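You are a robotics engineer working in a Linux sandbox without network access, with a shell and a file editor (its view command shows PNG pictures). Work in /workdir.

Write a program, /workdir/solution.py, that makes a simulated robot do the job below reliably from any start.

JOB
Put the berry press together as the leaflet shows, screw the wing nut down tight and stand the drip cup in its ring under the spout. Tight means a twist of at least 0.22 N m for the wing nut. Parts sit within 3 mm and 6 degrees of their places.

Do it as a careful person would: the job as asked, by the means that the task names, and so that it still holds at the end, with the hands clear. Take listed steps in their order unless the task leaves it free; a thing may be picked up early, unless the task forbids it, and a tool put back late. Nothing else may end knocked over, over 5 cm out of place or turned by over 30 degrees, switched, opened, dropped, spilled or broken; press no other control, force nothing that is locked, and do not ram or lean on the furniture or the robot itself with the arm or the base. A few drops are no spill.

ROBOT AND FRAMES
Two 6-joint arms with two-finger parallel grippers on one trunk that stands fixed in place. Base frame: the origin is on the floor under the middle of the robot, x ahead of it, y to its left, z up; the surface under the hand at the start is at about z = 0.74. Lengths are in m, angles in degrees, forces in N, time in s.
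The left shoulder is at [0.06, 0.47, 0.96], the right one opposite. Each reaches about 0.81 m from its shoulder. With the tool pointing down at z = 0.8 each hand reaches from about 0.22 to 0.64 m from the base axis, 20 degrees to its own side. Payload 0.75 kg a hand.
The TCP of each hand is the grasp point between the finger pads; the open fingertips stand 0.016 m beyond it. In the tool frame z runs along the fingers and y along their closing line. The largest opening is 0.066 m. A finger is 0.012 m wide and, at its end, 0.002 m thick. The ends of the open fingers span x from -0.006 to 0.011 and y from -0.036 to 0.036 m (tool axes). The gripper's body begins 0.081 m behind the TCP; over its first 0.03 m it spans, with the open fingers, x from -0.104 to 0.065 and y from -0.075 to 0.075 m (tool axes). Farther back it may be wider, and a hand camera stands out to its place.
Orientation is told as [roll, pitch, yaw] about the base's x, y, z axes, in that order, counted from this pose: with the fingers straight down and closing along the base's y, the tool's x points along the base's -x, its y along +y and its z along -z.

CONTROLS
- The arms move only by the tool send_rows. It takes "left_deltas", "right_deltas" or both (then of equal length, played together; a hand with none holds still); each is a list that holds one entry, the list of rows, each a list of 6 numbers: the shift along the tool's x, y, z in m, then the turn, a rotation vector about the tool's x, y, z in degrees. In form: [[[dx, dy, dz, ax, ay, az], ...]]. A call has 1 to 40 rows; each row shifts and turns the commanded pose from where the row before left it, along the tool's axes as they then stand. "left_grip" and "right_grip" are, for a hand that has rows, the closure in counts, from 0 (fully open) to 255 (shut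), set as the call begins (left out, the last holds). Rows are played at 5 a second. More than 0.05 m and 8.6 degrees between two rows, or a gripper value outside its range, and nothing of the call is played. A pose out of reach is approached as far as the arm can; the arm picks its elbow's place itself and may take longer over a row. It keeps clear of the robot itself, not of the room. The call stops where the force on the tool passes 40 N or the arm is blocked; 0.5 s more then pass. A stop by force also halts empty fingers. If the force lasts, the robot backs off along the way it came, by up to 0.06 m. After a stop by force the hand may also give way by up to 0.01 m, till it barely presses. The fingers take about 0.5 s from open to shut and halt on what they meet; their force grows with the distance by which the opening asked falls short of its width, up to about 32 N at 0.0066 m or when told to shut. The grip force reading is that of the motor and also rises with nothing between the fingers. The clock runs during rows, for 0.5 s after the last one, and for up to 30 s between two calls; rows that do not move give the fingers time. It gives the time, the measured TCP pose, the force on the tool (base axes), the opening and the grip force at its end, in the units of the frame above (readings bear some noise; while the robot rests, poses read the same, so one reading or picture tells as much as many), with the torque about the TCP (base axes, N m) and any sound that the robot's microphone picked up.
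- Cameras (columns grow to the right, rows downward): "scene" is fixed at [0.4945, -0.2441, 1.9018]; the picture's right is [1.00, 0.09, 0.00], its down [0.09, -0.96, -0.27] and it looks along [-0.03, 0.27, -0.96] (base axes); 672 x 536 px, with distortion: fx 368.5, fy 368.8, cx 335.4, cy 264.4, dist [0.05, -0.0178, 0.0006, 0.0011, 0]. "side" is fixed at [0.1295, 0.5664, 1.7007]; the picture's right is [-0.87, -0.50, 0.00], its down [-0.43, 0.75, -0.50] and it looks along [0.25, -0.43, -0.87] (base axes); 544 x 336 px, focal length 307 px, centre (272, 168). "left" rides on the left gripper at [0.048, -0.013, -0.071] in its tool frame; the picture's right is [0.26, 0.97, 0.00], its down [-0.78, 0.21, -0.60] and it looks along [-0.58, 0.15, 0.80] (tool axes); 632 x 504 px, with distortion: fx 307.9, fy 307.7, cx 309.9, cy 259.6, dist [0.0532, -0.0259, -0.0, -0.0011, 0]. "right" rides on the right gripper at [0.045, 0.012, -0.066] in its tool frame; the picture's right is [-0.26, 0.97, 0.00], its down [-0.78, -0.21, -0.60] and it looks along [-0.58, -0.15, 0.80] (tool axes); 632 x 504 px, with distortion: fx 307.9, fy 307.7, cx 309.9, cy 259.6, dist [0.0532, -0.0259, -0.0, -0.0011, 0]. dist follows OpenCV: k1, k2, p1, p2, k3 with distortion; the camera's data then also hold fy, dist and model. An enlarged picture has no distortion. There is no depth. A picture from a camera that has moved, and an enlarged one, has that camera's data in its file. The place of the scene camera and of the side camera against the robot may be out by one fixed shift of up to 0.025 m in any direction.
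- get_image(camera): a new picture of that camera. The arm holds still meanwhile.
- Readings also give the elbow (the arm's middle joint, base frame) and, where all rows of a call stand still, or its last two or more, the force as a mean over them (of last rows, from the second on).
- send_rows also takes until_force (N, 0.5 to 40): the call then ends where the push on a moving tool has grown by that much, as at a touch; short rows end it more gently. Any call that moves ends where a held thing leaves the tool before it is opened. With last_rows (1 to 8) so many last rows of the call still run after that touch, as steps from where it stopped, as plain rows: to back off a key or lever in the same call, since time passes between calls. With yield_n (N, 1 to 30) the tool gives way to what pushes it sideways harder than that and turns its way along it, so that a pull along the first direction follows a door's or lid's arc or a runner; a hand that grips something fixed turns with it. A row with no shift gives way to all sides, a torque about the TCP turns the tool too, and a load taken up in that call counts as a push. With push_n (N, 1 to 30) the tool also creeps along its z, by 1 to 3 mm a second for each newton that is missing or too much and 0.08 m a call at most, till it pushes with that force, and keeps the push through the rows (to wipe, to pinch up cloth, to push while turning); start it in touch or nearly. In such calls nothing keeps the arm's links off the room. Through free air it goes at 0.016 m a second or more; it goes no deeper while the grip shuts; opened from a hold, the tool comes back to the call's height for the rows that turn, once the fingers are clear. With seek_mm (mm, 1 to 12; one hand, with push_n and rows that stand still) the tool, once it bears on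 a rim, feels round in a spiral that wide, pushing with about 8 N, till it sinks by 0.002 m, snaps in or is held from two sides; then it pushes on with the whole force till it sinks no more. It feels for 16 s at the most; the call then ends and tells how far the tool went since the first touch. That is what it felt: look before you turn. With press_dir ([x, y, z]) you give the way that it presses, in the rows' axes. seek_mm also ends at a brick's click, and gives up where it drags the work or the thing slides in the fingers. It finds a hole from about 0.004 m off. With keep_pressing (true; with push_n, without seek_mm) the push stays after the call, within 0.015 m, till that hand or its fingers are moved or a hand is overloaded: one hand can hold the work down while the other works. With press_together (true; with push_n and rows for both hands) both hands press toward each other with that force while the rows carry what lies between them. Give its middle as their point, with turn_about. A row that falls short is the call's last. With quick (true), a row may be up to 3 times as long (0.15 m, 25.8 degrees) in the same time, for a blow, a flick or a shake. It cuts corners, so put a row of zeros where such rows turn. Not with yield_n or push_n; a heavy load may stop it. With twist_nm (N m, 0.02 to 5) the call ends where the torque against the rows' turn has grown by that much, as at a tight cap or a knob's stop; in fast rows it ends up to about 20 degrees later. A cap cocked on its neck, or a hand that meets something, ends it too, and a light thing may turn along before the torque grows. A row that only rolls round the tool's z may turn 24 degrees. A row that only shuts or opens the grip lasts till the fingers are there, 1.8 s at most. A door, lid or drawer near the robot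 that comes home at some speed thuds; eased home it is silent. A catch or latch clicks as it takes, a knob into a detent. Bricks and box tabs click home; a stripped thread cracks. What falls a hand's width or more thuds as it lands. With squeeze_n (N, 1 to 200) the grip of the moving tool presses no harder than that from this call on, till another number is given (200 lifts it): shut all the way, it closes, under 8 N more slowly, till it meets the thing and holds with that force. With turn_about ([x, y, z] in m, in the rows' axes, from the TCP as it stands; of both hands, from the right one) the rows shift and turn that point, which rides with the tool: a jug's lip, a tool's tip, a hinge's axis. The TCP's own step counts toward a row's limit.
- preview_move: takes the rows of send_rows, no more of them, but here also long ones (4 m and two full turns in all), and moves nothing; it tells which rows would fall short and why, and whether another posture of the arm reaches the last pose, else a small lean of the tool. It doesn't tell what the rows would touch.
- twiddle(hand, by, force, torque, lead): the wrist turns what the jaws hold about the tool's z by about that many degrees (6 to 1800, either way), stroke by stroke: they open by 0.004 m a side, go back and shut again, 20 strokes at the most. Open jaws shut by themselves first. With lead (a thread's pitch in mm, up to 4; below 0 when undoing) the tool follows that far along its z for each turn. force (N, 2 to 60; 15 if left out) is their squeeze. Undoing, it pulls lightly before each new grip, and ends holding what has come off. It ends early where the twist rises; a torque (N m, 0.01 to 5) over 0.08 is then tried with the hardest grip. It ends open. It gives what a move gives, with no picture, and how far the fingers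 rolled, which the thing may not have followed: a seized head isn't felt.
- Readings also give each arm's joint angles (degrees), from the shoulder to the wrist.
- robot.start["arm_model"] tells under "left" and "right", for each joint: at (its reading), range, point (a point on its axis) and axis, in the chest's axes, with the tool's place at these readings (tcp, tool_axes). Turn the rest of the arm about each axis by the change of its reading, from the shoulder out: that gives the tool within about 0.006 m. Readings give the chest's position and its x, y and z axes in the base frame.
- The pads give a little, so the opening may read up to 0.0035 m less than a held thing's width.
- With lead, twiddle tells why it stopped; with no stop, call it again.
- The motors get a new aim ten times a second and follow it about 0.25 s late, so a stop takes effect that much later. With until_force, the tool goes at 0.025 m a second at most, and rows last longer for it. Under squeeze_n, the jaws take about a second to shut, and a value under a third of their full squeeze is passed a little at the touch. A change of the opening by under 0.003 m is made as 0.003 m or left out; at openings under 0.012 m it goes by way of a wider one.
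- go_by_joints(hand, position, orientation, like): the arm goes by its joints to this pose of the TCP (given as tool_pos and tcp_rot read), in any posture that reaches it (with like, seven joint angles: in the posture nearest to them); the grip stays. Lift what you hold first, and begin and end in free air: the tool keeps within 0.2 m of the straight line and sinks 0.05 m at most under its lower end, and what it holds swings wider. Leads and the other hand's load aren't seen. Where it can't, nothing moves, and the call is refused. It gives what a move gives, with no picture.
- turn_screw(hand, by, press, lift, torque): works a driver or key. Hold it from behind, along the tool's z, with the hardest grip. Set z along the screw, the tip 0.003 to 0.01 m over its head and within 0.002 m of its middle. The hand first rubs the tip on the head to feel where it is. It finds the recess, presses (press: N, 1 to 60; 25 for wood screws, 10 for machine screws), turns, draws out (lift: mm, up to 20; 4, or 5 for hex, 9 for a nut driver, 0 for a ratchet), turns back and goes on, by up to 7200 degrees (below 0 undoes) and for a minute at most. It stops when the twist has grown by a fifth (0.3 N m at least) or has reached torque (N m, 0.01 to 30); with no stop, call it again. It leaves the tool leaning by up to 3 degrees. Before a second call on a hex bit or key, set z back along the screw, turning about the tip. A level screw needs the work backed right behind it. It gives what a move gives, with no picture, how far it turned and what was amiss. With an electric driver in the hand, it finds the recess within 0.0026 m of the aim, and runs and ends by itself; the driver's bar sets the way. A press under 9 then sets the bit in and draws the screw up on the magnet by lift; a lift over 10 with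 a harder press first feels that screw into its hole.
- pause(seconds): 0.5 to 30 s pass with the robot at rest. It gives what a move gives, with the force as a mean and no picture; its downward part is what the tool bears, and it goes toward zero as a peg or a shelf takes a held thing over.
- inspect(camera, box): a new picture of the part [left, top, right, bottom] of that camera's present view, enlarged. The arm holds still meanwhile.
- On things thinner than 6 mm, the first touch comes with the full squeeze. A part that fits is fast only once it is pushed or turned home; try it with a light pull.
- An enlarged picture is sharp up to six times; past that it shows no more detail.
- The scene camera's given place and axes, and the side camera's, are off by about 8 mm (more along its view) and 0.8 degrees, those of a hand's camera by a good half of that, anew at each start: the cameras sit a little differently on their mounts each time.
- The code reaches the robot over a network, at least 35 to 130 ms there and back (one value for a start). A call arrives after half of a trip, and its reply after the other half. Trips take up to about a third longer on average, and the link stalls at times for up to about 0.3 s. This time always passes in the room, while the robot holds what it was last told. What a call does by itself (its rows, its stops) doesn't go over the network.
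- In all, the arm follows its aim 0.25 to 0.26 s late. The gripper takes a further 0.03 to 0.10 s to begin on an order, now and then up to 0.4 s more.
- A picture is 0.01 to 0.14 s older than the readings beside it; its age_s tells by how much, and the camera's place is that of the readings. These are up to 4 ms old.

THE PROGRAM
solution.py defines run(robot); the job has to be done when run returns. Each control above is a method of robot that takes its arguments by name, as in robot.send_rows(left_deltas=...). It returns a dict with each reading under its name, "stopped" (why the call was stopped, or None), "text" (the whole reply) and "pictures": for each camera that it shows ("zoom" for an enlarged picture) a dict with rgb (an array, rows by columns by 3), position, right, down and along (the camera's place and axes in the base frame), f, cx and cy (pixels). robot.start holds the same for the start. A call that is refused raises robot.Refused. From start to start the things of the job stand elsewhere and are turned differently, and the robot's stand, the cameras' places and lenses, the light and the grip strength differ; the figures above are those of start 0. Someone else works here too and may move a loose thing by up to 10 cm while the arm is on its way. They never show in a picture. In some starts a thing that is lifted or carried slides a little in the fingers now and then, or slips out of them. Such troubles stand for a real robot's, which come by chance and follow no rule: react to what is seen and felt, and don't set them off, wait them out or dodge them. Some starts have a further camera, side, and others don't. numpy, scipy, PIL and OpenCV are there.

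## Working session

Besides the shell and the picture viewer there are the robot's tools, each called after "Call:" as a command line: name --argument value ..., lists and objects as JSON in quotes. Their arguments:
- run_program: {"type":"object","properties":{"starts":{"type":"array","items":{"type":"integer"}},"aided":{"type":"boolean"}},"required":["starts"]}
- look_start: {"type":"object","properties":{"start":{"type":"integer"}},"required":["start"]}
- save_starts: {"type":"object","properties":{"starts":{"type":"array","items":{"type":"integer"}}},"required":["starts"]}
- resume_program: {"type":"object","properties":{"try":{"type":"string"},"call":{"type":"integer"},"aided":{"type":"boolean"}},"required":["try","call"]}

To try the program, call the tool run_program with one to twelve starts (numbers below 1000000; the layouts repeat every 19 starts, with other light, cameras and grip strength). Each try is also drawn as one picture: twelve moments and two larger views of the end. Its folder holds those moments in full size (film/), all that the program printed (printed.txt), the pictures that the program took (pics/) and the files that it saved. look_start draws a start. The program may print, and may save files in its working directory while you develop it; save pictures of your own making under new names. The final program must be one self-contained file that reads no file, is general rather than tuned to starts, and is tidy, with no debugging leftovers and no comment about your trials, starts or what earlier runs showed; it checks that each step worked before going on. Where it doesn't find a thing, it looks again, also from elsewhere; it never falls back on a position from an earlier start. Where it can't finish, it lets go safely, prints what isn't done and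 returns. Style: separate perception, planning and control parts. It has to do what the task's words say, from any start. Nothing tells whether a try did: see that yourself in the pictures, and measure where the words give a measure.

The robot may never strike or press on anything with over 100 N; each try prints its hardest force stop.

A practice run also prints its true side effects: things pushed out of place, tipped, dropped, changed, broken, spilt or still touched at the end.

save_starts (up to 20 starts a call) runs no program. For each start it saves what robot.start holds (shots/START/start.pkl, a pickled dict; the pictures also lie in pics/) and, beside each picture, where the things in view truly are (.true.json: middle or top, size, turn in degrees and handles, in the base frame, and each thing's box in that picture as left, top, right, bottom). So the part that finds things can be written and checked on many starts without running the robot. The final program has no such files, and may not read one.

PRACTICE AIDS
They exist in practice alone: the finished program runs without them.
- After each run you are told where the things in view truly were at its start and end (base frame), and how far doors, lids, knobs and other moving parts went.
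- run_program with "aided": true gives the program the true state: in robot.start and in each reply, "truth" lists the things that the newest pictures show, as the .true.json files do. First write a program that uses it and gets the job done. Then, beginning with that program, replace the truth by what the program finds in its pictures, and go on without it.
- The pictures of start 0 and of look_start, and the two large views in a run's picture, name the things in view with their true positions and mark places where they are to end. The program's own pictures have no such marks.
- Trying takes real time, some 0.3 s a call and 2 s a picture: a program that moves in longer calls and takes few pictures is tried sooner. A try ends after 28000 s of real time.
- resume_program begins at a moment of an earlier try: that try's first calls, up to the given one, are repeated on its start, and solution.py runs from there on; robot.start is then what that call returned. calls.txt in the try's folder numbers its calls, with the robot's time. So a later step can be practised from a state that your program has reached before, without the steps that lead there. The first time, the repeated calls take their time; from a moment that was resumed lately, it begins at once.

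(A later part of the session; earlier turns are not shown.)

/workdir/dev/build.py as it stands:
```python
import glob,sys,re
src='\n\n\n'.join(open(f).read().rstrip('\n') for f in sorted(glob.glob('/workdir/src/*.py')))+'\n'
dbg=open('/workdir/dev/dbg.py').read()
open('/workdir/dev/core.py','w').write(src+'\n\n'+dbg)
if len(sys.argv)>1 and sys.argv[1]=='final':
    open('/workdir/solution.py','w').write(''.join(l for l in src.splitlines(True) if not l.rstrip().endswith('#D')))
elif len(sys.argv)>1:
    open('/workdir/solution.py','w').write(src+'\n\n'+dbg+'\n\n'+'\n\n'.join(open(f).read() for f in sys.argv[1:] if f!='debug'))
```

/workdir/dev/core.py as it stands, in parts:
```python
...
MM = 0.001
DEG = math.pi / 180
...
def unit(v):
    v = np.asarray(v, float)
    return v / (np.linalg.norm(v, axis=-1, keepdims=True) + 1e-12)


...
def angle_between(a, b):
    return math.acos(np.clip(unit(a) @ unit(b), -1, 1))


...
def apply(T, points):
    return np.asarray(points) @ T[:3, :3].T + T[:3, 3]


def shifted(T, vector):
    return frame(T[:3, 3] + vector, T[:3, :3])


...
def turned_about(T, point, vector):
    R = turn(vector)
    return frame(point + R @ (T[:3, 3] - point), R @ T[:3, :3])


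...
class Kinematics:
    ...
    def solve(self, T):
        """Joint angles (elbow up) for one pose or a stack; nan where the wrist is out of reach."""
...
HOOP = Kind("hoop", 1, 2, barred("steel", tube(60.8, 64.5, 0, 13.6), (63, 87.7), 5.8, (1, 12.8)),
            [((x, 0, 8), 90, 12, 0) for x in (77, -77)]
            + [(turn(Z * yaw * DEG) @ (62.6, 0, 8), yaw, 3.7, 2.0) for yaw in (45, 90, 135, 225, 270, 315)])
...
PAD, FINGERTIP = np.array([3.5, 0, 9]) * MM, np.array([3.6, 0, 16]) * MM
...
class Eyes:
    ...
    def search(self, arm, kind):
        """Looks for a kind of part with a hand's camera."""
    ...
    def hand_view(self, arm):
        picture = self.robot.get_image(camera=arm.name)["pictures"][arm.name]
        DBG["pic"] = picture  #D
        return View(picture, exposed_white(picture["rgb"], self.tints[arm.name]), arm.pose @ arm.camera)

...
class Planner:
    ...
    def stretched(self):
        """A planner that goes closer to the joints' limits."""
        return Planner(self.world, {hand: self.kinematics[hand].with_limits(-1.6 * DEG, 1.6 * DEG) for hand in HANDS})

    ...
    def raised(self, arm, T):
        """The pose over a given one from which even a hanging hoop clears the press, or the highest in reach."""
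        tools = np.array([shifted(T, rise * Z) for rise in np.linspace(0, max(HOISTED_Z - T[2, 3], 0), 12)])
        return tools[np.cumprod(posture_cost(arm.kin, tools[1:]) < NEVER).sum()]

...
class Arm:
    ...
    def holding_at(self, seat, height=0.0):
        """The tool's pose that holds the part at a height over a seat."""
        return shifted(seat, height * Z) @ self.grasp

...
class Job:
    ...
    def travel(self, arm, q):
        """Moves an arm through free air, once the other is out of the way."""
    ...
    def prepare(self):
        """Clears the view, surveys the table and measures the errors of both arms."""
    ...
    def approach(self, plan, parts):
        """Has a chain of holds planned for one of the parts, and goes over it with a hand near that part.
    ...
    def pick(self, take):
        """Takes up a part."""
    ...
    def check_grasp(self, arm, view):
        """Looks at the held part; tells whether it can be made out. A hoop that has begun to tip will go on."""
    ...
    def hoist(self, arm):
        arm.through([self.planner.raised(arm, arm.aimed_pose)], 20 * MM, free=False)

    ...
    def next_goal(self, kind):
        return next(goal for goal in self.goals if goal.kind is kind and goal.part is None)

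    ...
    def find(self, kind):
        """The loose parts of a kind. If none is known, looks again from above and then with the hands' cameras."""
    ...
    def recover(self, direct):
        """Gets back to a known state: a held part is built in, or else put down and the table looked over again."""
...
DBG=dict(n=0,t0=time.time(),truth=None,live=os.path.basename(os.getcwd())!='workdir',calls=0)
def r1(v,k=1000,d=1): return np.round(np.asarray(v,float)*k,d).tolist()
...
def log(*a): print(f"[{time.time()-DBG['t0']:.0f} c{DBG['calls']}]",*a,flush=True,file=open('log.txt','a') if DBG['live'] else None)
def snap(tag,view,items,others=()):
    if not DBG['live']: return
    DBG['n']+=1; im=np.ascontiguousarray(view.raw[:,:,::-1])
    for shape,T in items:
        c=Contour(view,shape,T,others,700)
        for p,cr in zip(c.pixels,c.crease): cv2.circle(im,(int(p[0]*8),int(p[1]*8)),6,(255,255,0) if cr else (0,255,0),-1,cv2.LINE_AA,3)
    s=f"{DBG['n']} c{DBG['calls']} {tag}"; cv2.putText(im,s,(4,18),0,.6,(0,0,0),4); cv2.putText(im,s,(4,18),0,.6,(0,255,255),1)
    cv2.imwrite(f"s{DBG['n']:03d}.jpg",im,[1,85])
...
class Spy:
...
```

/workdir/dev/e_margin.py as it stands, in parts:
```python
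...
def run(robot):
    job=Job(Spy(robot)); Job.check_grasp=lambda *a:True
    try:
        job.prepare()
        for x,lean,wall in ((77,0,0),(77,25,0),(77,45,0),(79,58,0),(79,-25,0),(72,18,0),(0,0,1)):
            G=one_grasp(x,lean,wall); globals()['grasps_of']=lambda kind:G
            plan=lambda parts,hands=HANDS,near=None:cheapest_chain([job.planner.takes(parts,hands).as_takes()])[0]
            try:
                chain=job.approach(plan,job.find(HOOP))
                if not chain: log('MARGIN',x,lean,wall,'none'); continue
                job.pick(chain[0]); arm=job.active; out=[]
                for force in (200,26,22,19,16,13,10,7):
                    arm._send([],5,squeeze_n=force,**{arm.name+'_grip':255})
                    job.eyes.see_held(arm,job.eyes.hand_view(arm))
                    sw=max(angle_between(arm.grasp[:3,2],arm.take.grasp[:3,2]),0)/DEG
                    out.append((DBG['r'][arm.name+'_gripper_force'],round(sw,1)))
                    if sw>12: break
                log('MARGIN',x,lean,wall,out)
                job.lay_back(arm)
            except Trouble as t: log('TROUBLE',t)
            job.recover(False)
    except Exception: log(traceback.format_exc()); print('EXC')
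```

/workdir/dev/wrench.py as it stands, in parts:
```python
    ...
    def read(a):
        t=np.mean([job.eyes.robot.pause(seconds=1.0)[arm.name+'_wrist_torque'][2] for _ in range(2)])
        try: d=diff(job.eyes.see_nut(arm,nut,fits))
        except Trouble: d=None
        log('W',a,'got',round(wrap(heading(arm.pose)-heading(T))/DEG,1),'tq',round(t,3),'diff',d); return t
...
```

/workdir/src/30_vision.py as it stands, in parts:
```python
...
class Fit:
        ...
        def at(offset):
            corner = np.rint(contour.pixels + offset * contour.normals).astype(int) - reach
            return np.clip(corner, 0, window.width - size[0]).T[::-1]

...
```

```bash
cd /workdir; grep -n "#####\|TROUBLE\|chain\|=====" runs/060_start68/log.txt | sed -n '/hoop/,$p' | cut -c1-220 | head -40
```

```text
306:[617 c488] ##### hoop
307:[617 c488] ===== at[53,10]:l 0.8 w12z10 t30 o34 > hoop:l 1.1 w12z10 t35 o27
310:[624 c494] chain at[53,10]:l 0.7 w12z10 t31 o34 > hoop:l 1.1 w12z10 t35 o27
315:[632 c504] TROUBLE hoop the hoop hangs down in the fingers
334:[678 c541] ===== at[53,10]:l 0.7 w12z10 t31 o34 > hoop:l 1.1 w12z10 t35 o27
336:[685 c544] chain at[53,10]:l 0.7 w12z10 t31 o34 > hoop:l 1.1 w12z10 t35 o27
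341:[695 c554] TROUBLE hoop the hoop hangs down in the fingers
360:[745 c591] ===== at[52,9]:l 0.7 w12z10 t31 o34 > hoop:l 1.1 w12z10 t35 o27
362:[753 c594] chain at[53,9]:l 0.7 w12z10 t31 o34 > hoop:l 1.1 w12z10 t35 o27
367:[761 c604] TROUBLE hoop the hoop hangs down in the fingers
386:[809 c641] ===== at[52,9]:l 0.7 w12z10 t31 o34 > hoop:l 1.1 w12z10 t35 o27
388:[817 c644] chain at[53,9]:l 0.7 w12z10 t31 o34 > hoop:l 1.1 w12z10 t35 o27
394:[832 c658] TROUBLE hoop the hoop hangs down in the fingers
413:[881 c697] ===== at[52,10]:l 0.8 w12z10 t31 o34 > hoop:l 1.1 w12z10 t35 o27
415:[889 c700] chain at[52,10]:l 0.7 w12z10 t31 o34 > hoop:l 1.1 w12z10 t35 o27
421:[908 c714] TROUBLE hoop the hoop hangs down in the fingers
440:[954 c753] ===== at[52,10]:l 0.8 w12z10 t31 o34 > hoop:l 1.1 w12z10 t35 o27
442:[961 c756] chain at[52,10]:l 0.8 w12z10 t32 o34 > hoop:l 1.1 w12z10 t35 o27
448:[978 c770] TROUBLE hoop the hoop hangs down in the fingers
467:[1027 c809] ===== at[52,10]:l 0.8 w12z10 t31 o34 > hoop:l 1.1 w12z10 t35 o27
469:[1034 c812] chain at[52,10]:l 0.8 w12z10 t31 o34 > hoop:l 1.1 w12z10 t35 o27
475:[1053 c826] TROUBLE hoop the hoop hangs down in the fingers
494:[1096 c865] ===== at[51,9]:l 1.0 w12z10 t37 o34 > hoop:l 0.9 w12z10 t40 o27
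496:[1102 c868] chain at[52,9]:l 1.1 w12z10 t37 o34 > hoop:l 0.9 w12z10 t40 o27
502:[1120 c882] TROUBLE hoop the hoop hangs down in the fingers
521:[1163 c921] ===== at[52,9]:l 0.8 w12z10 t31 o34 > hoop:l 1.1 w12z10 t35 o27
523:[1170 c924] chain at[52,9]:l 0.8 w12z10 t32 o34 > hoop:l 1.1 w12z10 t35 o27
529:[1186 c938] TROUBLE hoop the hoop hangs down in the fingers
548:[1227 c977] ===== at[51,10]:l 1.1 w12z10 t37 o34 > hoop:l 0.9 w12z10 t40 o27
550:[1233 c980] chain at[51,10]:l 1.1 w12z10 t37 o34 > hoop:l 0.9 w12z10 t40 o27
556:[1248 c994] TROUBLE hoop the hoop hangs down in the fingers
575:[1290 c1033] ===== at[51,10]:l 1.0 w12z10 t37 o34 > hoop:l 0.9 w12z10 t40 o27
577:[1296 c1036] chain at[51,10]:l 1.1 w12z10 t37 o34 > hoop:l 0.9 w12z10 t40 o27
583:[1311 c1050] TROUBLE hoop the hoop hangs down in the fingers
602:[1354 c1089] ===== at[51,10]:l 1.0 w12z10 t37 o34 > hoop:l 0.9 w12z10 t40 o27
604:[1361 c1092] chain at[51,10]:l 1.1 w12z10 t37 o34 > hoop:l 0.9 w12z10 t40 o27
611:[1382 c1109] TROUBLE hoop the hoop hangs down in the fingers
630:[1431 c1148] ===== at[51,10]:l 1.0 w12z10 t37 o34 > hoop:l 0.9 w12z10 t40 o27
632:[1439 c1151] chain at[51,10]:l 1.1 w12z10 t37 o34 > hoop:l 0.9 w12z10 t40 o27
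638:[1459 c1165] TROUBLE hoop the hoop hangs down in the fingers
```

```bash
cd /workdir; sed -n 306,345p runs/060_start68/log.txt | cut -c1-240; echo ......; grep -n "chain.*hoop" runs/060_start68/log.txt | tail -2;  sed -n '/##### hoop/,/##### press/p' runs/060_start68/log.txt | tail -40 | cut -c1-220
```

```text
[617 c488] ##### hoop
[617 c488] ===== at[53,10]:l 0.8 w12z10 t30 o34 > hoop:l 1.1 w12z10 t35 o27
[622 c492]   miss left [-9.3, -18.1, -4.6] [2.4, -0.7, 0.3, -0.5, 0.2, 0.1] [-2.3, 0.1, -0.7, 2.1, -0.2, -1.5] [-23.0, 26.0, 99.0, -36.0, 35.0, -95.0]
[624 c494] see hoop 0.66 0.44 [-0.8, -0.9, 2.0]mm [-1.1, 1.0, -0.3]deg
[624 c494] chain at[53,10]:l 0.7 w12z10 t31 o34 > hoop:l 1.1 w12z10 t35 o27
[626 c497] see hoop 0.65 0.43 [-0.4, 0.1, -0.2]mm [0.1, 0.4, -0.0]deg
[628 c500] at part [1.3, 0.8, 0.7] [-0.01, 0.21, -0.13] [-6.6, 4.2, 3.8]
[629 c502] closed [11.7, 12.0] [0.07, 0.07, -0.1] [-5.5, 3.0, 3.4]
[632 c504] held 0.6 0.64 [-18.5, -0.1, 15.1]mm [-0.3, -19.6, 0.3]deg [0.09, 0.09, 0.19]
[632 c504] TROUBLE hoop the hoop hangs down in the fingers
[634 c505] held 0.59 0.63 [-0.0, 0.0, -0.0]mm [-0.1, -0.1, 0.0]deg [0.1, 0.09, 0.2]
[638 c507]   lay [0.6, -1.7, 1.6] [0.0] [1.9, -0.7, 1.9]
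[639 c508]   lay [0.1, -1.8, -1.5] [0.0] [11.6, -6.6, -5.5]
[640 c509]   lay [-0.4, -0.9, -0.6] [0.0] [10.9, -5.5, -4.7]
[641 c510]   lay [-0.0, -0.3, -0.7] [0.0] [10.8, -6.9, -4.9]
[642 c511]   lay [-0.3, -0.5, 0.1] [0.0] [10.8, -5.3, -5.8]
[643 c512]   lay [-0.4, -1.8, 1.8] [0.0] [1.3, 0.4, 0.5]
[644 c513]   lay [-1.9, -2.4, 1.2] [0.0] [2.6, -1.1, 1.9]
[644 c514]   lay [-1.4, -1.4, 1.3] [0.0] [2.4, -0.9, 2.3]
[645 c515]   lay [-0.7, -3.7, 4.1] [0.0] [1.6, -1.3, 3.4]
[646 c516]   lay [-0.9, -3.8, 4.1] [0.0] [1.6, -1.7, 1.7]
[647 c517]   lay [-0.4, -3.0, 3.4] [0.0] [-0.1, 0.0, 3.3]
[648 c518]   lay [0.2, -4.5, 5.5] [0.0] [1.1, -1.2, 3.7]
[649 c519]   lay [0.8, -3.6, 4.7] [0.0] [2.3, -1.4, 3.1]
[650 c520]   lay [0.9, -3.2, 4.9] [0.0] [2.2, -1.8, 3.5]
[664 c541] follow 0.8 [0.1, -0.0, 0.0]mm [0.0, 0.0, -0.1]deg
[678 c541] recall 16 []
[678 c541] survey [('wing n', 0.68)] 16
[678 c541] ===== at[53,10]:l 0.7 w12z10 t31 o34 > hoop:l 1.1 w12z10 t35 o27
[685 c544] see hoop 0.77 0.68 [1.5, -0.5, 2.2]mm [-0.1, 0.3, 0.6]deg
[685 c544] chain at[53,10]:l 0.7 w12z10 t31 o34 > hoop:l 1.1 w12z10 t35 o27
[687 c547] see hoop 0.67 0.44 [0.2, 0.3, -1.2]mm [-0.5, 0.7, -0.1]deg
[689 c550] at part [0.4, -0.3, 0.3] [0.01, 0.17, -0.2] [-5.8, 3.6, 4.3]
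[690 c552] closed [11.7, 12.0] [-0.07, -0.25, 0.2] [-5.8, 2.5, 2.6]
[695 c554] held 0.61 0.64 [-19.4, 0.7, 16.5]mm [-0.9, -20.9, 0.4]deg [0.09, 0.09, 0.19]
[695 c554] TROUBLE hoop the hoop hangs down in the fingers
[698 c555] held 0.61 0.64 [-0.1, 0.1, 0.1]mm [-0.1, -0.1, -0.1]deg [0.09, 0.09, 0.19]
[701 c557]   lay [-0.5, -1.2, 2.1] [0.0] [2.0, -0.7, 2.8]
[702 c558]   lay [-0.8, 0.4, -1.4] [0.0] [11.2, -7.1, -3.7]
[705 c559]   lay [-0.7, 0.0, -1.7] [0.0] [12.5, -7.4, -5.0]
......
751:[1795 c1392] chain at[51,9]:l 1.0 w12z10 t37 o34 > hoop:l 0.9 w12z10 t40 o27
783:[1892 c1455] chain at[51,9]:l 1.0 w12z10 t37 o34 > hoop:l 0.9 w12z10 t40 o27
[1844 c1422]   lay [-0.1, -1.2, 5.5] [0.0] [1.1, 1.9, 2.9]
[1845 c1423]   lay [0.3, -1.7, 5.6] [0.0] [1.4, -0.1, 3.6]
[1846 c1424]   lay [0.0, -1.5, 6.3] [0.0] [1.3, 0.1, 3.2]
[1847 c1425]   lay [0.5, -1.0, 4.2] [0.0] [2.3, -0.5, 3.2]
[1848 c1426]   lay [-0.2, -1.4, 4.6] [0.0] [2.6, -0.2, 2.8]
[1849 c1427]   lay [0.5, -2.3, 4.6] [0.0] [1.6, -0.8, 3.0]
[1850 c1428]   lay [0.5, -2.2, 4.4] [0.0] [1.1, -0.2, 2.6]
[1851 c1429]   lay [-0.0, -3.5, 5.5] [0.0] [3.2, -0.9, 2.9]
[1852 c1430]   lay [-0.0, -3.8, 6.3] [0.0] [2.2, -0.7, 2.5]
[1853 c1431]   lay [0.1, -2.7, 4.6] [0.0] [2.0, 0.1, 2.8]
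[1868 c1452] follow 0.8 [0.1, -0.0, 0.0]mm [0.0, 0.0, -0.1]deg
[1883 c1452] recall 16 []
[1883 c1452] survey [] 16
[1883 c1452] ===== at[51,9]:l 1.0 w12z10 t37 o34 > hoop:l 0.9 w12z10 t40 o27
[1891 c1455] see hoop 0.78 0.83 [1.4, -0.5, 1.3]mm [-0.5, -0.2, 0.5]deg
[1892 c1455] chain at[51,9]:l 1.0 w12z10 t37 o34 > hoop:l 0.9 w12z10 t40 o27
[1894 c1458] see hoop 0.65 0.48 [0.4, 0.3, -0.8]mm [0.2, 1.0, -0.1]deg
[1896 c1461] at part [0.7, -0.2, 0.4] [-0.05, 0.16, -0.22] [-5.2, 3.8, 3.8]
[1897 c1463] closed [11.7, 12.0] [0.01, -0.24, 0.19] [-4.2, 1.6, 1.3]
[1902 c1465] held 0.57 0.63 [-22.0, 0.4, 15.0]mm [-0.7, -21.9, 0.7]deg [0.08, 0.09, 0.16]
[1912 c1469] held 0.56 0.62 [-22.1, -0.1, 5.7]mm [-0.0, -17.4, -1.0]deg [0.11, 0.2, 0.17]
[1916 c1472] held 0.64 0.69 [-8.7, -0.0, 0.5]mm [0.3, -6.4, 0.1]deg [0.12, 0.21, 0.2]
[1916 c1472] press 0.66 0.22 [-0.7, -1.2, 1.7]mm [-0.0, 0.2, 0.1]deg [0.22, 0.18, 0.28]
[1917 c1472] slip [-0.2, 0.1, -1.7]mm [-0.7, 45.8, -0.0]deg
[1917 c1472] anew hoop:l 0.9 w12z10 t40 o27
[1924 c1476] held 0.68 0.75 [-7.5, 0.1, -0.8]mm [-0.0, -5.8, -0.3]deg [0.12, 0.26, 0.12]
[1924 c1476] press 0.83 0.1 [-0.4, -1.7, 2.2]mm [-0.6, 0.4, 0.1]deg [0.19, 0.32, 0.16]
[1929 c1479] try 0 [-0.4, 1.0, 18.8]mm [0.2, 0.1, -0.2]deg
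[1930 c1480]    lower [16.0, 2.9] 0.1
[1932 c1481]    lower [13.0, 4.9] 2.3
[1933 c1482]    lower [10.0, 5.5] 1.1
[1935 c1483]    lower [7.0, 4.4] 2.4
[1935 c1483] in 0 [-1.5, -0.7, 11.4]mm [-0.1, 0.6, 0.1]deg
[1936 c1484]    lower [4.0, 4.1] -0.1
[1937 c1485]    lower [0.5, 5.0] 0.5
[1939 c1486]    lower [-3.0, 5.8] 0.3
[1939 c1486] down [-1.3, -1.4, 2.8]mm [0.0, 0.7, 0.0]deg
[1942 c1490] press 0.61 0.18 [-0.5, -1.6, 2.6]mm [-0.7, 0.3, 0.1]deg [0.54, 0.26, 0.29]
[1942 c1490] seated 0.63 0.68 0.56 [-0.8, 0.2, 0.2]mm [0.7, 0.2, -0.0]deg
[1942 c1490] ##### press plate
```

```bash
cd /workdir; for d in runs/0[3-6]*_start*; do if [ -f $d/log.txt ] && grep -q "##### hoop" $d/log.txt; then echo "$(basename $d) troubles=$(grep -c 'TROUBLE hoop' $d/log.txt) droop=$(grep -c 'hangs down' $d/log.txt) :: $(sed -n '/##### hoop/,/##### press/p' $d/log.txt | grep ' chain ' | cut -d' ' -f4- | head -1 | cut -c1-100)"; fi; done
```

```text
030_start24 troubles=0 droop=0 :: at[55,59]:l 0.0 w12z9 t4 o34 > hoop:l 0.0 w12z9 t-0 o27
030_start38 troubles=0 droop=0 :: at[48,34]:l 0.0 w12z9 t6 o34 > hoop:l 0.0 w12z9 t10 o27
030_start39 troubles=6 droop=0 :: at[59,30]:l 1.3 w12z10 t14 sk-13 o40 > hoop:l 0.1 w12z10 t15 o27
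030_start41 troubles=0 droop=0 :: at[47,48]:l 0.0 w12z9 t10 o34 > hoop:l 0.0 w12z9 t0 o27
032_start25 troubles=0 droop=0 :: at[51,48]:l 0.0 w12z9 t1 o34 > hoop:l 0.0 w12z9 t5 o27
032_start26 troubles=0 droop=0 :: at[56,32]:l 0.1 w12z9 t-2 o34 > hoop:l 0.0 w12z9 t10 o27
032_start27 troubles=0 droop=0 :: at[66,27]:l 1.3 w4z10 t22 o26 > spot[45,53]:l 1.2 w4z10 t25 o19 > spot[45,53]:l 0.4 w12z10 t35 o27 >
032_start29 troubles=1 droop=0 :: at[53,41]:l 0.0 w12z9 t-2 o34 > hoop:l 0.0 w12z9 t-0 o27
032_start47 troubles=0 droop=0 :: at[52,14]:l 0.3 w12z10 t25 o34 > hoop:l 0.4 w12z10 t25 o27
034_start30 troubles=0 droop=0 :: at[53,10]:l 0.8 w12z10 t31 o34 > hoop:l 1.0 w12z10 t35 o27
034_start32 troubles=0 droop=0 :: at[58,42]:l 0.6 w12z9 t15 o34 > hoop:l 0.2 w12z9 t5 o27
034_start34 troubles=0 droop=0 :: at[55,19]:l 0.3 w12z10 t21 o34 > hoop:l 0.6 w12z10 t25 o27
034_start36 troubles=0 droop=0 :: at[53,32]:l 0.4 w12z10 t23 o34 > hoop:l 0.6 w12z10 t30 o27
037_start31 troubles=5 droop=0 :: at[57,43]:l 0.3 w12z9 t-12 o34 > hoop:l 0.2 w12z9 t-10 o27
037_start42 troubles=0 droop=0 :: at[53,41]:l 0.2 w12z9 t4 o34 > hoop:l 0.2 w12z9 t5 o27
037_start43 troubles=0 droop=0 :: at[55,60]:l 0.3 w12z9 t-5 o34 > hoop:l 0.2 w12z9 t5 o27
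037_start44 troubles=0 droop=0 :: at[51,49]:l 0.1 w12z9 t-3 o34 > hoop:l 0.2 w12z9 t5 o27
037_start45 troubles=0 droop=0 :: at[57,32]:l 0.1 w12z9 t2 o34 > hoop:l 0.2 w12z9 t10 o27
043_start46 troubles=0 droop=0 :: at[65,27]:l 3.4 w12z10 t42 sk13 o40 > hoop:l 1.0 w12z10 t45 o27
043_start48 troubles=0 droop=0 :: at[53,42]:l 0.1 w12z9 t4 o34 > hoop:l 0.2 w12z9 t5 o27
043_start49 troubles=0 droop=0 :: at[53,9]:l 0.9 w12z10 t36 o34 > hoop:l 1.0 w12z10 t40 o27
043_start50 troubles=1 droop=1 :: at[57,43]:l 0.3 w12z9 t-12 o34 > hoop:l 0.2 w12z9 t-10 o27
043_start51 troubles=0 droop=0 :: at[58,41]:l 0.6 w12z9 t16 o34 > hoop:l 0.2 w12z9 t5 o27
048_start52 troubles=0 droop=0 :: at[52,49]:l 0.2 w12z9 t6 o34 > hoop:l 0.2 w12z9 t0 o27
048_start53 troubles=0 droop=0 :: at[55,19]:l 0.3 w12z10 t20 o34 > hoop:l 0.5 w12z10 t25 o27
048_start56 troubles=0 droop=0 :: at[59,34]:l 0.1 w12z9 t5 o34 > hoop:l 0.2 w12z9 t10 o27
048_start57 troubles=0 droop=0 :: at[48,34]:l 0.1 w12z9 t6 o34 > hoop:l 0.2 w12z9 t10 o27
048_start58 troubles=0 droop=0 :: at[58,29]:l 0.8 w12z9 t10 o34 > hoop:l 0.2 w12z9 t10 o27
049_start54 troubles=1 droop=0 :: at[53,54]:l 0.2 w12z9 t-7 o34 > hoop:l 0.2 w12z9 t5 o27
049_start55 troubles=0 droop=0 :: at[53,32]:l 0.4 w12z10 t23 o34 > hoop:l 0.6 w12z10 t30 o27
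049_start59 troubles=0 droop=0 :: at[49,41]:l 0.2 w12z9 t7 o34 > hoop:l 0.2 w12z9 t5 o27
049_start60 troubles=0 droop=0 :: at[47,48]:l 0.2 w12z9 t10 o34 > hoop:l 0.2 w12z9 t5 o27
049_start61 troubles=0 droop=0 :: at[53,41]:l 0.1 w12z9 t4 o34 > hoop:l 0.2 w12z9 t5 o27
051_start62 troubles=0 droop=0 :: at[55,59]:l 0.1 w12z9 t5 o34 > hoop:l 0.2 w12z9 t5 o27
051_start63 troubles=0 droop=0 :: at[50,48]:l 0.1 w12z9 t-4 o34 > hoop:l 0.2 w12z9 t5 o27
051_start64 troubles=0 droop=0 :: at[57,32]:l 0.1 w12z9 t2 o34 > hoop:l 0.2 w12z9 t10 o27
051_start65 troubles=0 droop=0 :: at[65,28]:l 0.9 w12z10 t21 o27 > hoop:l 1.0 w12z10 t25 o27
051_start73 troubles=0 droop=0 :: at[53,54]:l 0.2 w12z9 t-8 o34 > hoop:l 0.2 w12z9 t5 o27
059_start66 troubles=0 droop=0 :: at[52,14]:l 0.5 w12z10 t25 o34 > hoop:l 0.6 w12z10 t25 o27
059_start75 troubles=0 droop=0 :: at[60,34]:l 0.1 w12z9 t5 o34 > hoop:l 0.2 w12z9 t10 o27
059_start76 troubles=0 droop=0 :: at[48,34]:l 0.1 w12z9 t5 o34 > hoop:l 0.2 w12z9 t10 o27
059_start83 troubles=0 droop=0 :: at[57,33]:l 0.1 w12z9 t1 o34 > hoop:l 0.2 w12z9 t10 o27
059_start84 troubles=0 droop=0 :: at[66,27]:l 0.6 w12z10 t22 o34 > hoop:l 1.4 w12z10 t25 o27
060_start67 troubles=0 droop=0 :: at[53,41]:l 0.1 w12z9 t4 o34 > hoop:l 0.2 w12z9 t5 o27
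060_start68 troubles=17 droop=17 :: at[53,10]:l 0.7 w12z10 t31 o34 > hoop:l 1.1 w12z10 t35 o27
060_start69 troubles=1 droop=1 :: at[57,43]:l 0.3 w12z9 t-11 o34 > hoop:l 0.2 w12z9 t-10 o27
060_start70 troubles=0 droop=0 :: at[58,41]:l 0.7 w12z9 t16 o34 > hoop:l 0.2 w12z9 t5 o27
060_start71 troubles=1 droop=0 :: at[52,50]:l 0.1 w12z9 t-3 o34 > hoop:l 0.2 w12z9 t5 o27
```

```bash
cd /workdir; cat > dev/hp.py <<'E'
import sys,re,glob,os
for d in sorted(glob.glob('runs/0[2-9]*_start*')):
    p=d+'/log.txt'
    if not os.path.exists(p): continue
    t=open(p).read()
    if '##### hoop' not in t: continue
    t=t.split('##### hoop')[1].split('##### press')[0]
    out=[]
    for l in t.splitlines():
        if ' chain ' in l:
            m=re.search(r'chain \S+:(\w) \S+ (w\d+z\d+) t(-?\d+)',l); out.append('| %s%s t%s'%m.groups() if m else '|?')
        m=re.search(r'at part \[(.*?)\]',l)
        if m: out.append('at('+m.group(1).replace(' ','')+')')
        m=re.search(r' held \S+ \S+ \[.*?\]mm \[(.*?)\]deg',l)
        if m: out.append(m.group(1).split(', ')[1])
    print(os.path.basename(d),' '.join(out)[:170])
E
python3 dev/hp.py; sed -n 1,12p runs/060_start68/calls.txt | cut -c1-300; sed -n 500,504p runs/060_start68/calls.txt | cut -c1-400
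```

```text
029_start23 | lw12z9 t-2 at(0.5,-3.3,1.8)
029_start33 | lw12z9 t-4 at(-0.1,0.5,-0.4)
029_start35 | lw12z9 t8 at(-0.8,1.0,-0.0)
029_start37 | lw12z9 t5 at(-0.4,-0.0,0.3)
030_start24 | lw12z9 t4 at(1.3,0.0,0.8)
030_start38 | lw12z9 t6 at(-0.3,0.6,-0.7)
030_start39 | lw12z10 t14 at(0.3,0.6,-1.7) | lw12z9 t12 at(-0.1,-1.3,1.0)
030_start41 | lw12z9 t10 at(1.0,-0.5,-0.4)
032_start25 | lw12z9 t1 at(0.4,1.6,-1.1)
032_start26 | lw12z9 t-2 at(-0.2,-0.2,-0.7)
032_start27 | lw4z10 t22 at(0.2,0.1,1.5) | lw12z10 t35 at(0.1,-0.3,-0.0)
032_start29 | lw12z9 t-2 at(-0.8,1.2,1.1)
032_start47 | lw12z10 t25 at(-0.4,0.5,0.6)
034_start30 | lw12z10 t31 at(1.1,-0.6,0.3)
034_start32 | lw12z9 t15 at(-0.3,-0.2,-1.2)
034_start34 | lw12z10 t21 at(-0.5,-0.4,-0.4)
034_start36 | lw12z10 t23 at(-0.1,-0.1,0.1)
037_start31 | lw12z9 t-12 at(0.3,-1.0,-0.8) | lw12z9 t-4 at(-0.2,0.5,0.2)
037_start42 | lw12z9 t4 at(0.9,-1.0,0.0)
037_start43 | lw12z9 t-5 at(-1.4,-0.2,1.6)
037_start44 | lw12z9 t-3 at(-0.7,-2.2,1.5)
037_start45 | lw12z9 t2 at(-0.9,-2.1,0.6)
043_start46 | lw12z10 t42 at(0.1,-0.0,-0.2) -1.3 -0.6 -0.3 -0.1
043_start48 | lw12z9 t4 at(-1.1,-2.7,1.4) -1.5 -0.0 0.3 0.0
043_start49 | lw12z10 t36 at(-0.6,0.2,1.2) -0.2 -0.2 -0.1 -0.2
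043_start50 | lw12z9 t-12 at(-0.3,-1.5,0.2) -17.6 -4.2 | lw12z9 t-7 at(1.3,0.2,0.5) -1.8 -5.7 -0.5 0.2 -0.3 0.6
043_start51 | lw12z9 t16 at(0.2,0.9,0.7) -1.5 0.1 0.2 -0.2
048_start52 | lw12z9 t6 at(0.3,0.0,-0.3) -1.0 -0.5 -0.4 1.0
048_start53 | lw12z10 t20 at(-0.5,0.4,-0.3) -0.4 -0.4 -0.1 0.2
048_start56 | lw12z9 t5 at(-0.3,0.2,-0.0) -0.8 0.3 0.3 0.1
048_start57 | lw12z9 t6 at(0.5,-1.7,0.5) -0.4 0.1 -0.0 0.2
048_start58 | lw12z9 t10 at(-0.5,-0.1,-1.6) 0.4 0.3 0.1 0.1
049_start54 | lw12z9 t-7 at(0.8,-0.0,0.6) -1.9 -6.8 -0.2 0.4 0.1 -0.1
049_start55 | lw12z10 t23 at(-0.6,-0.7,0.6) -1.5 -0.6 0.1 -0.2 0.1 0.2
049_start59 | lw12z9 t7 at(-0.6,-1.8,-1.0) -1.5 -0.3 0.3 0.5
049_start60 | lw12z9 t10 at(-0.3,-0.3,-0.2) -0.8 -0.2 0.4 -0.0
049_start61 | lw12z9 t4 at(0.1,1.8,-0.8) -2.3 -0.1 0.4 0.2
051_start62 | lw12z9 t5 at(-3.0,0.6,1.5) -1.1 -0.3 0.7 0.2
051_start63 | lw12z9 t-4 at(0.4,-0.6,0.4) -1.4 -0.6 0.6 -0.1
051_start64 | lw12z9 t2 at(-0.0,0.2,-0.3) -1.2 -0.1 0.5 0.0
051_start65 | lw12z10 t21 at(-0.3,-0.5,-0.3) -1.0 -0.3 0.0 0.0
051_start73 | lw12z9 t-8 at(0.1,0.5,0.7) -2.9 -0.3 0.4 -0.1
059_start66 | lw12z10 t25 at(1.8,1.4,0.3) -0.8 -0.3 0.2 0.3
059_start75 | lw12z9 t5 at(-0.2,-1.3,2.9) -0.4 0.1 0.0 -0.4 0.3 0.3
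059_start76 | lw12z9 t5 at(0.7,-0.8,0.6) -0.7 -0.2 0.2 0.2
059_start83 | lw12z9 t1 at(-1.1,-1.0,0.5) -1.9 0.1 0.4 -0.0
059_start84 | lw12z10 t22 at(0.1,-0.2,-0.3) -0.6 -0.5 0.0 0.6
060_start67 | lw12z9 t4 at(0.7,0.4,-0.3) -1.9 -0.4 0.7 0.1
060_start68 | lw12z10 t31 at(1.3,0.8,0.7) -19.6 -0.1 | lw12z10 t31 at(0.4,-0.3,0.3) -20.9 -0.1 | lw12z10 t31 at(-0.5,0.7,1.5) -20.8 -0.0 | lw12z10 t31 at(-0.0,0.7,-0.3) -20.7 -23.8 -
060_start69 | lw12z9 t-11 at(-1.8,-2.2,-1.4) -21.9 -0.3 | lw12z9 t5 at(-1.0,0.7,0.2) 1.2 -0.2 0.5 -0.0
060_start70 | lw12z9 t16 at(0.6,-0.4,-0.8) -1.6 -0.1 0.5 -0.1
060_start71 | lw12z9 t-3 at(-0.2,0.3,-0.4) | lw12z9 t-1 at(2.4,-0.9,1.8) -2.0 -3.4 0.2 -0.3 -3.5 0.1
1 5.7 s send_rows
2 7.7 s send_rows
3 11.7 s send_rows
4 13.7 s send_rows
5 13.8 s get_image
6 14.0 s inspect
7 14.1 s inspect
8 14.2 s inspect
9 14.4 s inspect
10 14.5 s inspect
11 14.6 s inspect
12 14.7 s inspect
500 1024.8 s send_rows
501 1026.2 s send_rows
502 1028.4 s send_rows
503 1031.0 s send_rows
504 1031.2 s get_image
```

```bash
cd /workdir; ls runs/060_start68 | tr '\n' ' ' | cut -c1-1500; cat dev/m.py; grep -n "def snap" -A22 dev/*.py | head -50
```

```text
calls.txt ck0041_ready.pkl ck0064_sieve_disc.pkl ck0117_stave_4.pkl ck0160_stave_6.pkl ck0194_stave_8.pkl ck0228_None.pkl ck0258_stave_3.pkl ck0293_None.pkl ck0324_stave_1.pkl ck0360_stave_5.pkl ck0391_stave_7.pkl ck0440_None.pkl ck0471_stave_2.pkl ck1476_hoop.pkl ck1537_press_plate.pkl ck1581_lower_spacer_block.pkl ck1619_upper_spacer_block.pkl ck1656_thrust_washer.pkl ck1690_wing_nut.pkl ck1707_nut_on.pkl ck1826_drip_cup.pkl ck1848_drip_cup.pkl film film.png k0044_part.pkl k0047_part.pkl k0058_look.pkl k0061_look.pkl k0064_look.pkl k0100_part.pkl k0103_part.pkl k0114_look.pkl k0117_look.pkl k0140_part.pkl k0143_part.pkl k0154_look.pkl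 k0157_look.pkl k0160_look.pkl k0178_part.pkl k0181_part.pkl k0191_look.pkl k0194_look.pkl k0212_part.pkl k0215_part.pkl k0225_look.pkl k0228_look.pkl k0242_part.pkl k0245_part.pkl k0255_look.pkl k0258_look.pkl k0277_part.pkl k0280_part.pkl k0290_look.pkl k0293_look.pkl k0307_part.pkl k0310_part.pkl k0321_look.pkl k0324_look.pkl k0344_part.pkl k0347_part.pkl k0357_look.pkl k0360_look.pkl k0375_part.pkl k0378_part.pkl k0388_look.pkl k0391_look.pkl k0407_look.pkl k0423_part.pkl k0426_part.pkl k0437_look.pkl k0440_look.pkl k0454_part.pkl k0457_part.pkl k0468_look.pkl k0471_look.pkl k0494_part.pkl k0497_part.pkl k0544_part.pkl k0547_part.pkl k0594_part.pkl k0597_part.pkl k0644_part.pkl k0647_part.pkl k0700_part.pkl k0703_part.pkl k0756_part.pkl k0759_part.pkl k0812_part.pkl k0815_part.pkl k0868_part.pkl k0871_part.pkl k0924_part.pkl k0927_part.pkl 
# montage of snaps: m.py run first last [cols] [scale]
import sys,glob,cv2,numpy as np
d=glob.glob(f'/workdir/runs/{sys.argv[1]}*')[0]
ids=eval(sys.argv[2]); cols=int(sys.argv[3]) if len(sys.argv)>3 else 3; k=float(sys.argv[4]) if len(sys.argv)>4 else 1
ims=[cv2.imread(f'{d}/s{i:03d}.jpg') for i in ids]; ims=[i for i in ims if i is not None]
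W,H=int(632*k),int(504*k)
def fit(i):
    s=min(W/i.shape[1],H/i.shape[0]); i=cv2.resize(i,None,fx=s,fy=s,interpolation=cv2.INTER_AREA if s<1 else cv2.INTER_CUBIC)[:H,:W]; o=np.zeros((H,W,3),np.uint8); o[:i.shape[0],:i.shape[1]]=i; return o
ims=[fit(i) for i in ims]; ims+=[ims[0]*0]*(-len(ims)%cols)
cv2.imwrite('/tmp/v.jpg',np.vstack([np.hstack(ims[i:i+cols]) for i in range(0,len(ims),cols)]),[1,90])
dev/core.py:2944:def snap(tag,view,items,others=()):
dev/core.py-2945-    if not DBG['live']: return
dev/core.py-2946-    DBG['n']+=1; im=np.ascontiguousarray(view.raw[:,:,::-1])
dev/core.py-2947-    for shape,T in items:
dev/core.py-2948-        c=Contour(view,shape,T,others,700)
dev/core.py-2949-        for p,cr in zip(c.pixels,c.crease): cv2.circle(im,(int(p[0]*8),int(p[1]*8)),6,(255,255,0) if cr else (0,255,0),-1,cv2.LINE_AA,3)
dev/core.py-2950-    s=f"{DBG['n']} c{DBG['calls']} {tag}"; cv2.putText(im,s,(4,18),0,.6,(0,0,0),4); cv2.putText(im,s,(4,18),0,.6,(0,255,255),1)
dev/core.py-2951-    cv2.imwrite(f"s{DBG['n']:03d}.jpg",im,[1,85])
dev/core.py-2952-def keep(tag,**k):
dev/core.py-2953-    if DBG['live']: pickle.dump(k,open(f"k{DBG['calls']:04d}_{tag}.pkl",'wb'))
dev/core.py-2954-class Spy:
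dev/core.py-2955-    def __init__(s,robot): s.r=robot; s.start=robot.start; s.Refused=robot.Refused
dev/core.py-2956-    def __getattr__(s,name):
dev/core.py-2957-        def f(**k):
dev/core.py-2958-            DBG['calls']+=1; r=getattr(s.r,name)(**k)
dev/core.py-2959-            if r.get('truth'): DBG['truth']=r['truth']
dev/core.py-2960-            if name=='send_rows': DBG['r']=r
dev/core.py-2961-            return r
dev/core.py-2962-        return f
dev/core.py-2963-NAME={k.name:k for k in KINDS}; NAME['basket stave']=STAVE; NAME['steel hoop']=HOOP
dev/core.py-2964-def describe(chain):
dev/core.py-2965-    f=lambda T:f"{math.copysign(angle_between(T[:3,2],-Z),T[2,0])/DEG:.0f}"
dev/core.py-2966-    def one(h):
--
dev/dbg.py:6:def snap(tag,view,items,others=()):
dev/dbg.py-7-    if not DBG['live']: return
dev/dbg.py-8-    DBG['n']+=1; im=np.ascontiguousarray(view.raw[:,:,::-1])
dev/dbg.py-9-    for shape,T in items:
dev/dbg.py-10-        c=Contour(view,shape,T,others,700)
dev/dbg.py-11-        for p,cr in zip(c.pixels,c.crease): cv2.circle(im,(int(p[0]*8),int(p[1]*8)),6,(255,255,0) if cr else (0,255,0),-1,cv2.LINE_AA,3)
dev/dbg.py-12-    s=f"{DBG['n']} c{DBG['calls']} {tag}"; cv2.putText(im,s,(4,18),0,.6,(0,0,0),4); cv2.putText(im,s,(4,18),0,.6,(0,255,255),1)
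dev/dbg.py-13-    cv2.imwrite(f"s{DBG['n']:03d}.jpg",im,[1,85])
dev/dbg.py-14-def keep(tag,**k):
dev/dbg.py-15-    if DBG['live']: pickle.dump(k,open(f"k{DBG['calls']:04d}_{tag}.pkl",'wb'))
dev/dbg.py-16-class Spy:
dev/dbg.py-17-    def __init__(s,robot): s.r=robot; s.start=robot.start; s.Refused=robot.Refused
dev/dbg.py-18-    def __getattr__(s,name):
dev/dbg.py-19-        def f(**k):
dev/dbg.py-20-            DBG['calls']+=1; r=getattr(s.r,name)(**k)
dev/dbg.py-21-            if r.get('truth'): DBG['truth']=r['truth']
dev/dbg.py-22-            if name=='send_rows': DBG['r']=r
dev/dbg.py-23-            return r
dev/dbg.py-24-        return f
dev/dbg.py-25-NAME={k.name:k for k in KINDS}; NAME['basket stave']=STAVE; NAME['steel hoop']=HOOP
dev/dbg.py-26-def describe(chain):
dev/dbg.py-27-    f=lambda T:f"{math.copysign(angle_between(T[:3,2],-Z),T[2,0])/DEG:.0f}"
dev/dbg.py-28-    def one(h):
```

```bash
cd /workdir; cat dev/e_droop.py; echo ------; cat dev/e_full.py; echo -----; sed -n 26,80p dev/dbg.py; sed -n 286,306p runs/060_start68/log.txt | cut -c1-200
```

```text
import traceback
def run(robot):
    DBG['keep']=True
    job=Job(Spy(robot)); check=Job.check_grasp
    try:
        job.prepare(); goal=job.next_goal(HOOP)
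        for force,at in ((15,1),(17,3),(16,4),(12,3)):
            n=[0]
            def chk(self,arm,view):
                n[0]+=1
                if n[0]==at:
                    arm._send([],3,squeeze_n=force,**{arm.name+'_grip':255})
                    if at==1: return True
                    view=self.eyes.hand_view(arm)
                return check(self,arm,view)
            Job.check_grasp=chk; Job.feel_in=lambda *a:(_ for _ in ()).throw(Trouble('no droop'))
            try: job.advance(goal)
            except Trouble as t: log('TROUBLE',t); print(t)
            for _ in range(3):
                try: job.recover(False); break
                except Trouble as t: log('TROUBLE2',t); print('again:',t)
            log('recovered',[r1(p.middle) for p in job.world.loose(HOOP)])
    except Exception: log(traceback.format_exc()); print('EXC')
------
import traceback
plain_run=run
def run(robot):
    DBG['keep']=True
    try: plain_run(Spy(robot))
    except Exception: log(traceback.format_exc()); print('EXC')
    import resource; log('cpu',time.process_time(),'MB',resource.getrusage(0).ru_maxrss/1024)
-----
def describe(chain):
    f=lambda T:f"{math.copysign(angle_between(T[:3,2],-Z),T[2,0])/DEG:.0f}"
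    def one(h):
        s=h.site; n=('at'+str(r1(s.middle[:2],100,0)).replace('.0','').replace(' ','') if isinstance(s,Item) else s.name.replace('stave ','S')[:5] if s.name else ('lie' if s.seat[2,2]<.5 else 'spot')+str(r1(s.seat[:2,3],100,0)).replace('.0','').replace(' ',''))
        if h.lift is not None and len(h.lift)==1: return f"DRAG o{h.opening*1000:.0f} {n}:{h.hand[0]} {h.cost:.1f} r{np.linalg.norm((h.pose[:3,3]-s.middle)[:2])*1000:.0f} t{f(h.tool(h.pose))} by{r1(h.lift[0][:2],1000,0)}"
        return f"{n}:{h.hand[0]} {h.cost:.1f} w{h.width*1000:.0f}z{apply(h.grasp,PAD)[2]*1000:.0f} t{f(h.tool(h.pose))}"+(f" sk{h.skew/DEG:.0f}" if h.skew else '')+f" o{h.opening*1000:.0f}"+(' up' if h.room@h.tool(h.pose)[:3,2]>-.999 else '')
    return ' > '.join(one(h) for h in chain)
def true_of(kind,point):
    c=[t for t in DBG['truth'] or [] if NAME.get(t['name']) is kind]
    return min(c,key=lambda t:np.linalg.norm(point-t['centre'])) if c else None
def check_truth(job,part,tag,T=None):
    T=part.T if T is None else T; m=apply(T,part.shape.middle); t=true_of(part.kind,m)
    if t: log('  TRUE',tag,'est-true',r1(m-t['centre']),'tilt',round(angle_between(T[:3,2],Z)/DEG,1),t['tilt'],'dyaw',round(wrap(heading(T)/DEG-t['yaw'],180),1) if part.kind.fold else '')
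class Pk(pickle.Pickler):
    def persistent_id(s,o):
        if isinstance(o,Spy): return 'robot'
        if isinstance(o,(type,Shape,Kind)):
            for k in KINDS:
                if o is k.shape: return 'shape:'+k.name
            for n,v in globals().items():
                if v is o and getattr(o,'__module__',__name__)==__name__: return n
class Upk(pickle.Unpickler):
    def persistent_load(s,n): return s.robot if n=='robot' else NAME[n[6:]].shape if n.startswith('shape:') else globals()[n]
def checkpoint(job,tag='',**extra):
    if not DBG['live']: return
    with open(f"ck{DBG['calls']:04d}_{str(tag).replace(' ','_')}.pkl",'wb') as f: Pk(f).dump((job,extra,DBG['calls']))
def restore(path,robot):
    u=Upk(open(path,'rb')); u.robot=robot; job,extra,DBG['calls']=u.load(); return job,extra
def check_creep(arm,pic):
    d=step_between(arm.read_pose@arm.given_camera,camera_frame(pic))
    DBG['pic']=pic
    if np.linalg.norm(d[:3])>.35*MM: log('  creep',rs(d))
def off(arm,seat): return rs(step_between(np.eye(4),inverse(seat)@arm.pose@inverse(arm.grasp)))
def keep_look(job,arm,v,press):
    P=arm.pose@inverse(arm.grasp); T=job.world.press if press is None else press.T
    if DBG.get('keep'): keep('look',raw=v.raw,pic={k:x for k,x in DBG['pic'].items() if k!='rgb'},T=v.T,pose=arm.pose,P=P,press=T,kind=arm.held.kind.name,truth=DBG['truth'],opening=arm.opening,tint=job.eyes.tints[arm.name])
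    snap('look',v,[(PRESS,T),(arm.held.shape,P)],job.eyes.hiding(arm,[job.world.press_item,arm.held]))
[581 c460] at part [0.6, 0.6, -0.1] [-0.18, 0.13, -0.09] [-1.4, -0.5, 1.8]
[582 c462] closed [13.0, 14.0] [-0.15, 0.12, -0.1] [0.7, 3.4, 5.0]
[597 c468] held 0.75 0.76 [0.5, 0.7, -1.2]mm [-0.6, 0.1, 0.2]deg [0.11, 0.1, 0.3]
[597 c468] press 0.77 0.27 [0.2, 2.3, -0.1]mm [0.5, -0.4, 0.1]deg [0.14, 0.16, 0.21]
[597 c468] slip [-0.3, 0.4, -1.6]mm [-0.0, 0.5, 0.3]deg
[600 c471] held 0.73 0.77 [-0.0, 0.0, -0.3]mm [0.0, -0.1, -0.1]deg [0.11, 0.1, 0.29]
[600 c471] press 0.72 0.25 [0.1, 2.3, 0.1]mm [0.6, -0.4, 0.1]deg [0.17, 0.16, 0.18]
[602 c474] try 0 [-2.0, 1.0, 15.9]mm [0.1, 0.5, -0.5]deg
[603 c475]    lower [12.3, 2.6] 7.8
[605 c478] try 1 [-0.0, -0.4, 14.7]mm [-0.0, -0.1, 0.1]deg
[607 c479]    lower [12.3, -0.5] -1.0
[608 c480]    lower [9.3, -0.7] 0.2
[610 c481]    lower [6.3, -0.2] 0.2
[611 c482]    lower [3.3, -1.1] 0.2
[611 c482] in 1 [0.3, 0.1, 2.2]mm [-0.0, -0.1, 0.1]deg
[612 c483]    lower [0.2, 0.6] 2.8
[614 c484]    lower [-3.0, 3.7] 7.5
[614 c484] down [1.0, 1.2, 0.7]mm [0.4, -0.2, 0.2]deg
[617 c488] press 0.73 0.3 [0.1, 2.6, 0.2]mm [0.6, -0.3, 0.0]deg [0.17, 0.14, 0.17]
[617 c488] seated 0.92 0.92 0.78 [-0.1, -0.2, 1.3]mm [-0.1, 0.3, 0.4]deg
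[617 c488] ##### hoop
```

```bash
cd /workdir; cat > dev/e_droop2.py <<'E'
import traceback
VARIANTS=[(0,0,None),(4,0,None),(6.5,0,None),(0,1.6,None),(0,0,45),(4,0,45),(0,0,22),(4,1.6,None),(-4,0,None)]
def run(robot):
    DBG['keep']=False
    job=Job(Spy(robot))
    try:
        job.prepare(); goal=job.next_goal(HOOP)
        for din,down,tilt in VARIANTS:
            try:
                parts=job.find(HOOP)
                def plan(*a,**k):
                    chain=job.planner.stretched().plan(goal,*a,**k)
                    if chain:
                        t=chain[0]; pad=apply(t.grasp,PAD)
                        g=t.grasp
                        if tilt is not None:
                            now=angle_between(g[:3,2],-Z); ax=unit(np.cross(-Z,g[:3,2]))
                            g=turned_about(g,pad,ax*(tilt*DEG-now))
                            a_=tilt*DEG; g=shifted(g,Z*((1.6+7*math.cos(a_)+5*abs(math.sin(a_)))*MM-pad[2]))
                        t.grasp=shifted(g,np.array([-np.sign(pad[0])*din,0,-down])*MM)
                    return chain
                chain=job.approach(plan,parts); take=chain[0]; arm=job.arms[take.hand]
                job.troubles=[0]*30
                job.pick(take)
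                sw=lambda:round(angle_between(arm.grasp[:3,2],take.grasp[:3,2])/DEG,1)
                a=sw(); gf=DBG['r'][arm.name+'_gripper_force']; pad=r1(apply(arm.grasp,PAD))
                job.hoist(arm); job.check_grasp(arm,job.eyes.hand_view(arm)); b=sw()
                start=arm.holding_at(shifted(chain[1].pose,chain[1].site.approach[0]))
                job.travel(arm,arm.kin.solve(job.planner.raised(arm,start))); v=job.eyes.hand_view(arm); job.check_grasp(arm,v); c=sw()
                snap('held',v,[(arm.held.shape,arm.held_pose)])
                print('in',din,'down',down,'tilt',round(angle_between(take.grasp[:3,2],-Z)/DEG),'swivel',a,b,c,'grip',gf,'pad',pad)
            except Trouble as t: print('trouble',din,down,tilt,t)
            for _ in range(3):
                try: job.recover(False); break
                except Trouble as t: log('TROUBLE2',t); print('again:',t)
    except Exception: log(traceback.format_exc()); print('EXC')
E
python3 dev/build.py dev/e_droop2.py
```

```text
(no output)
```

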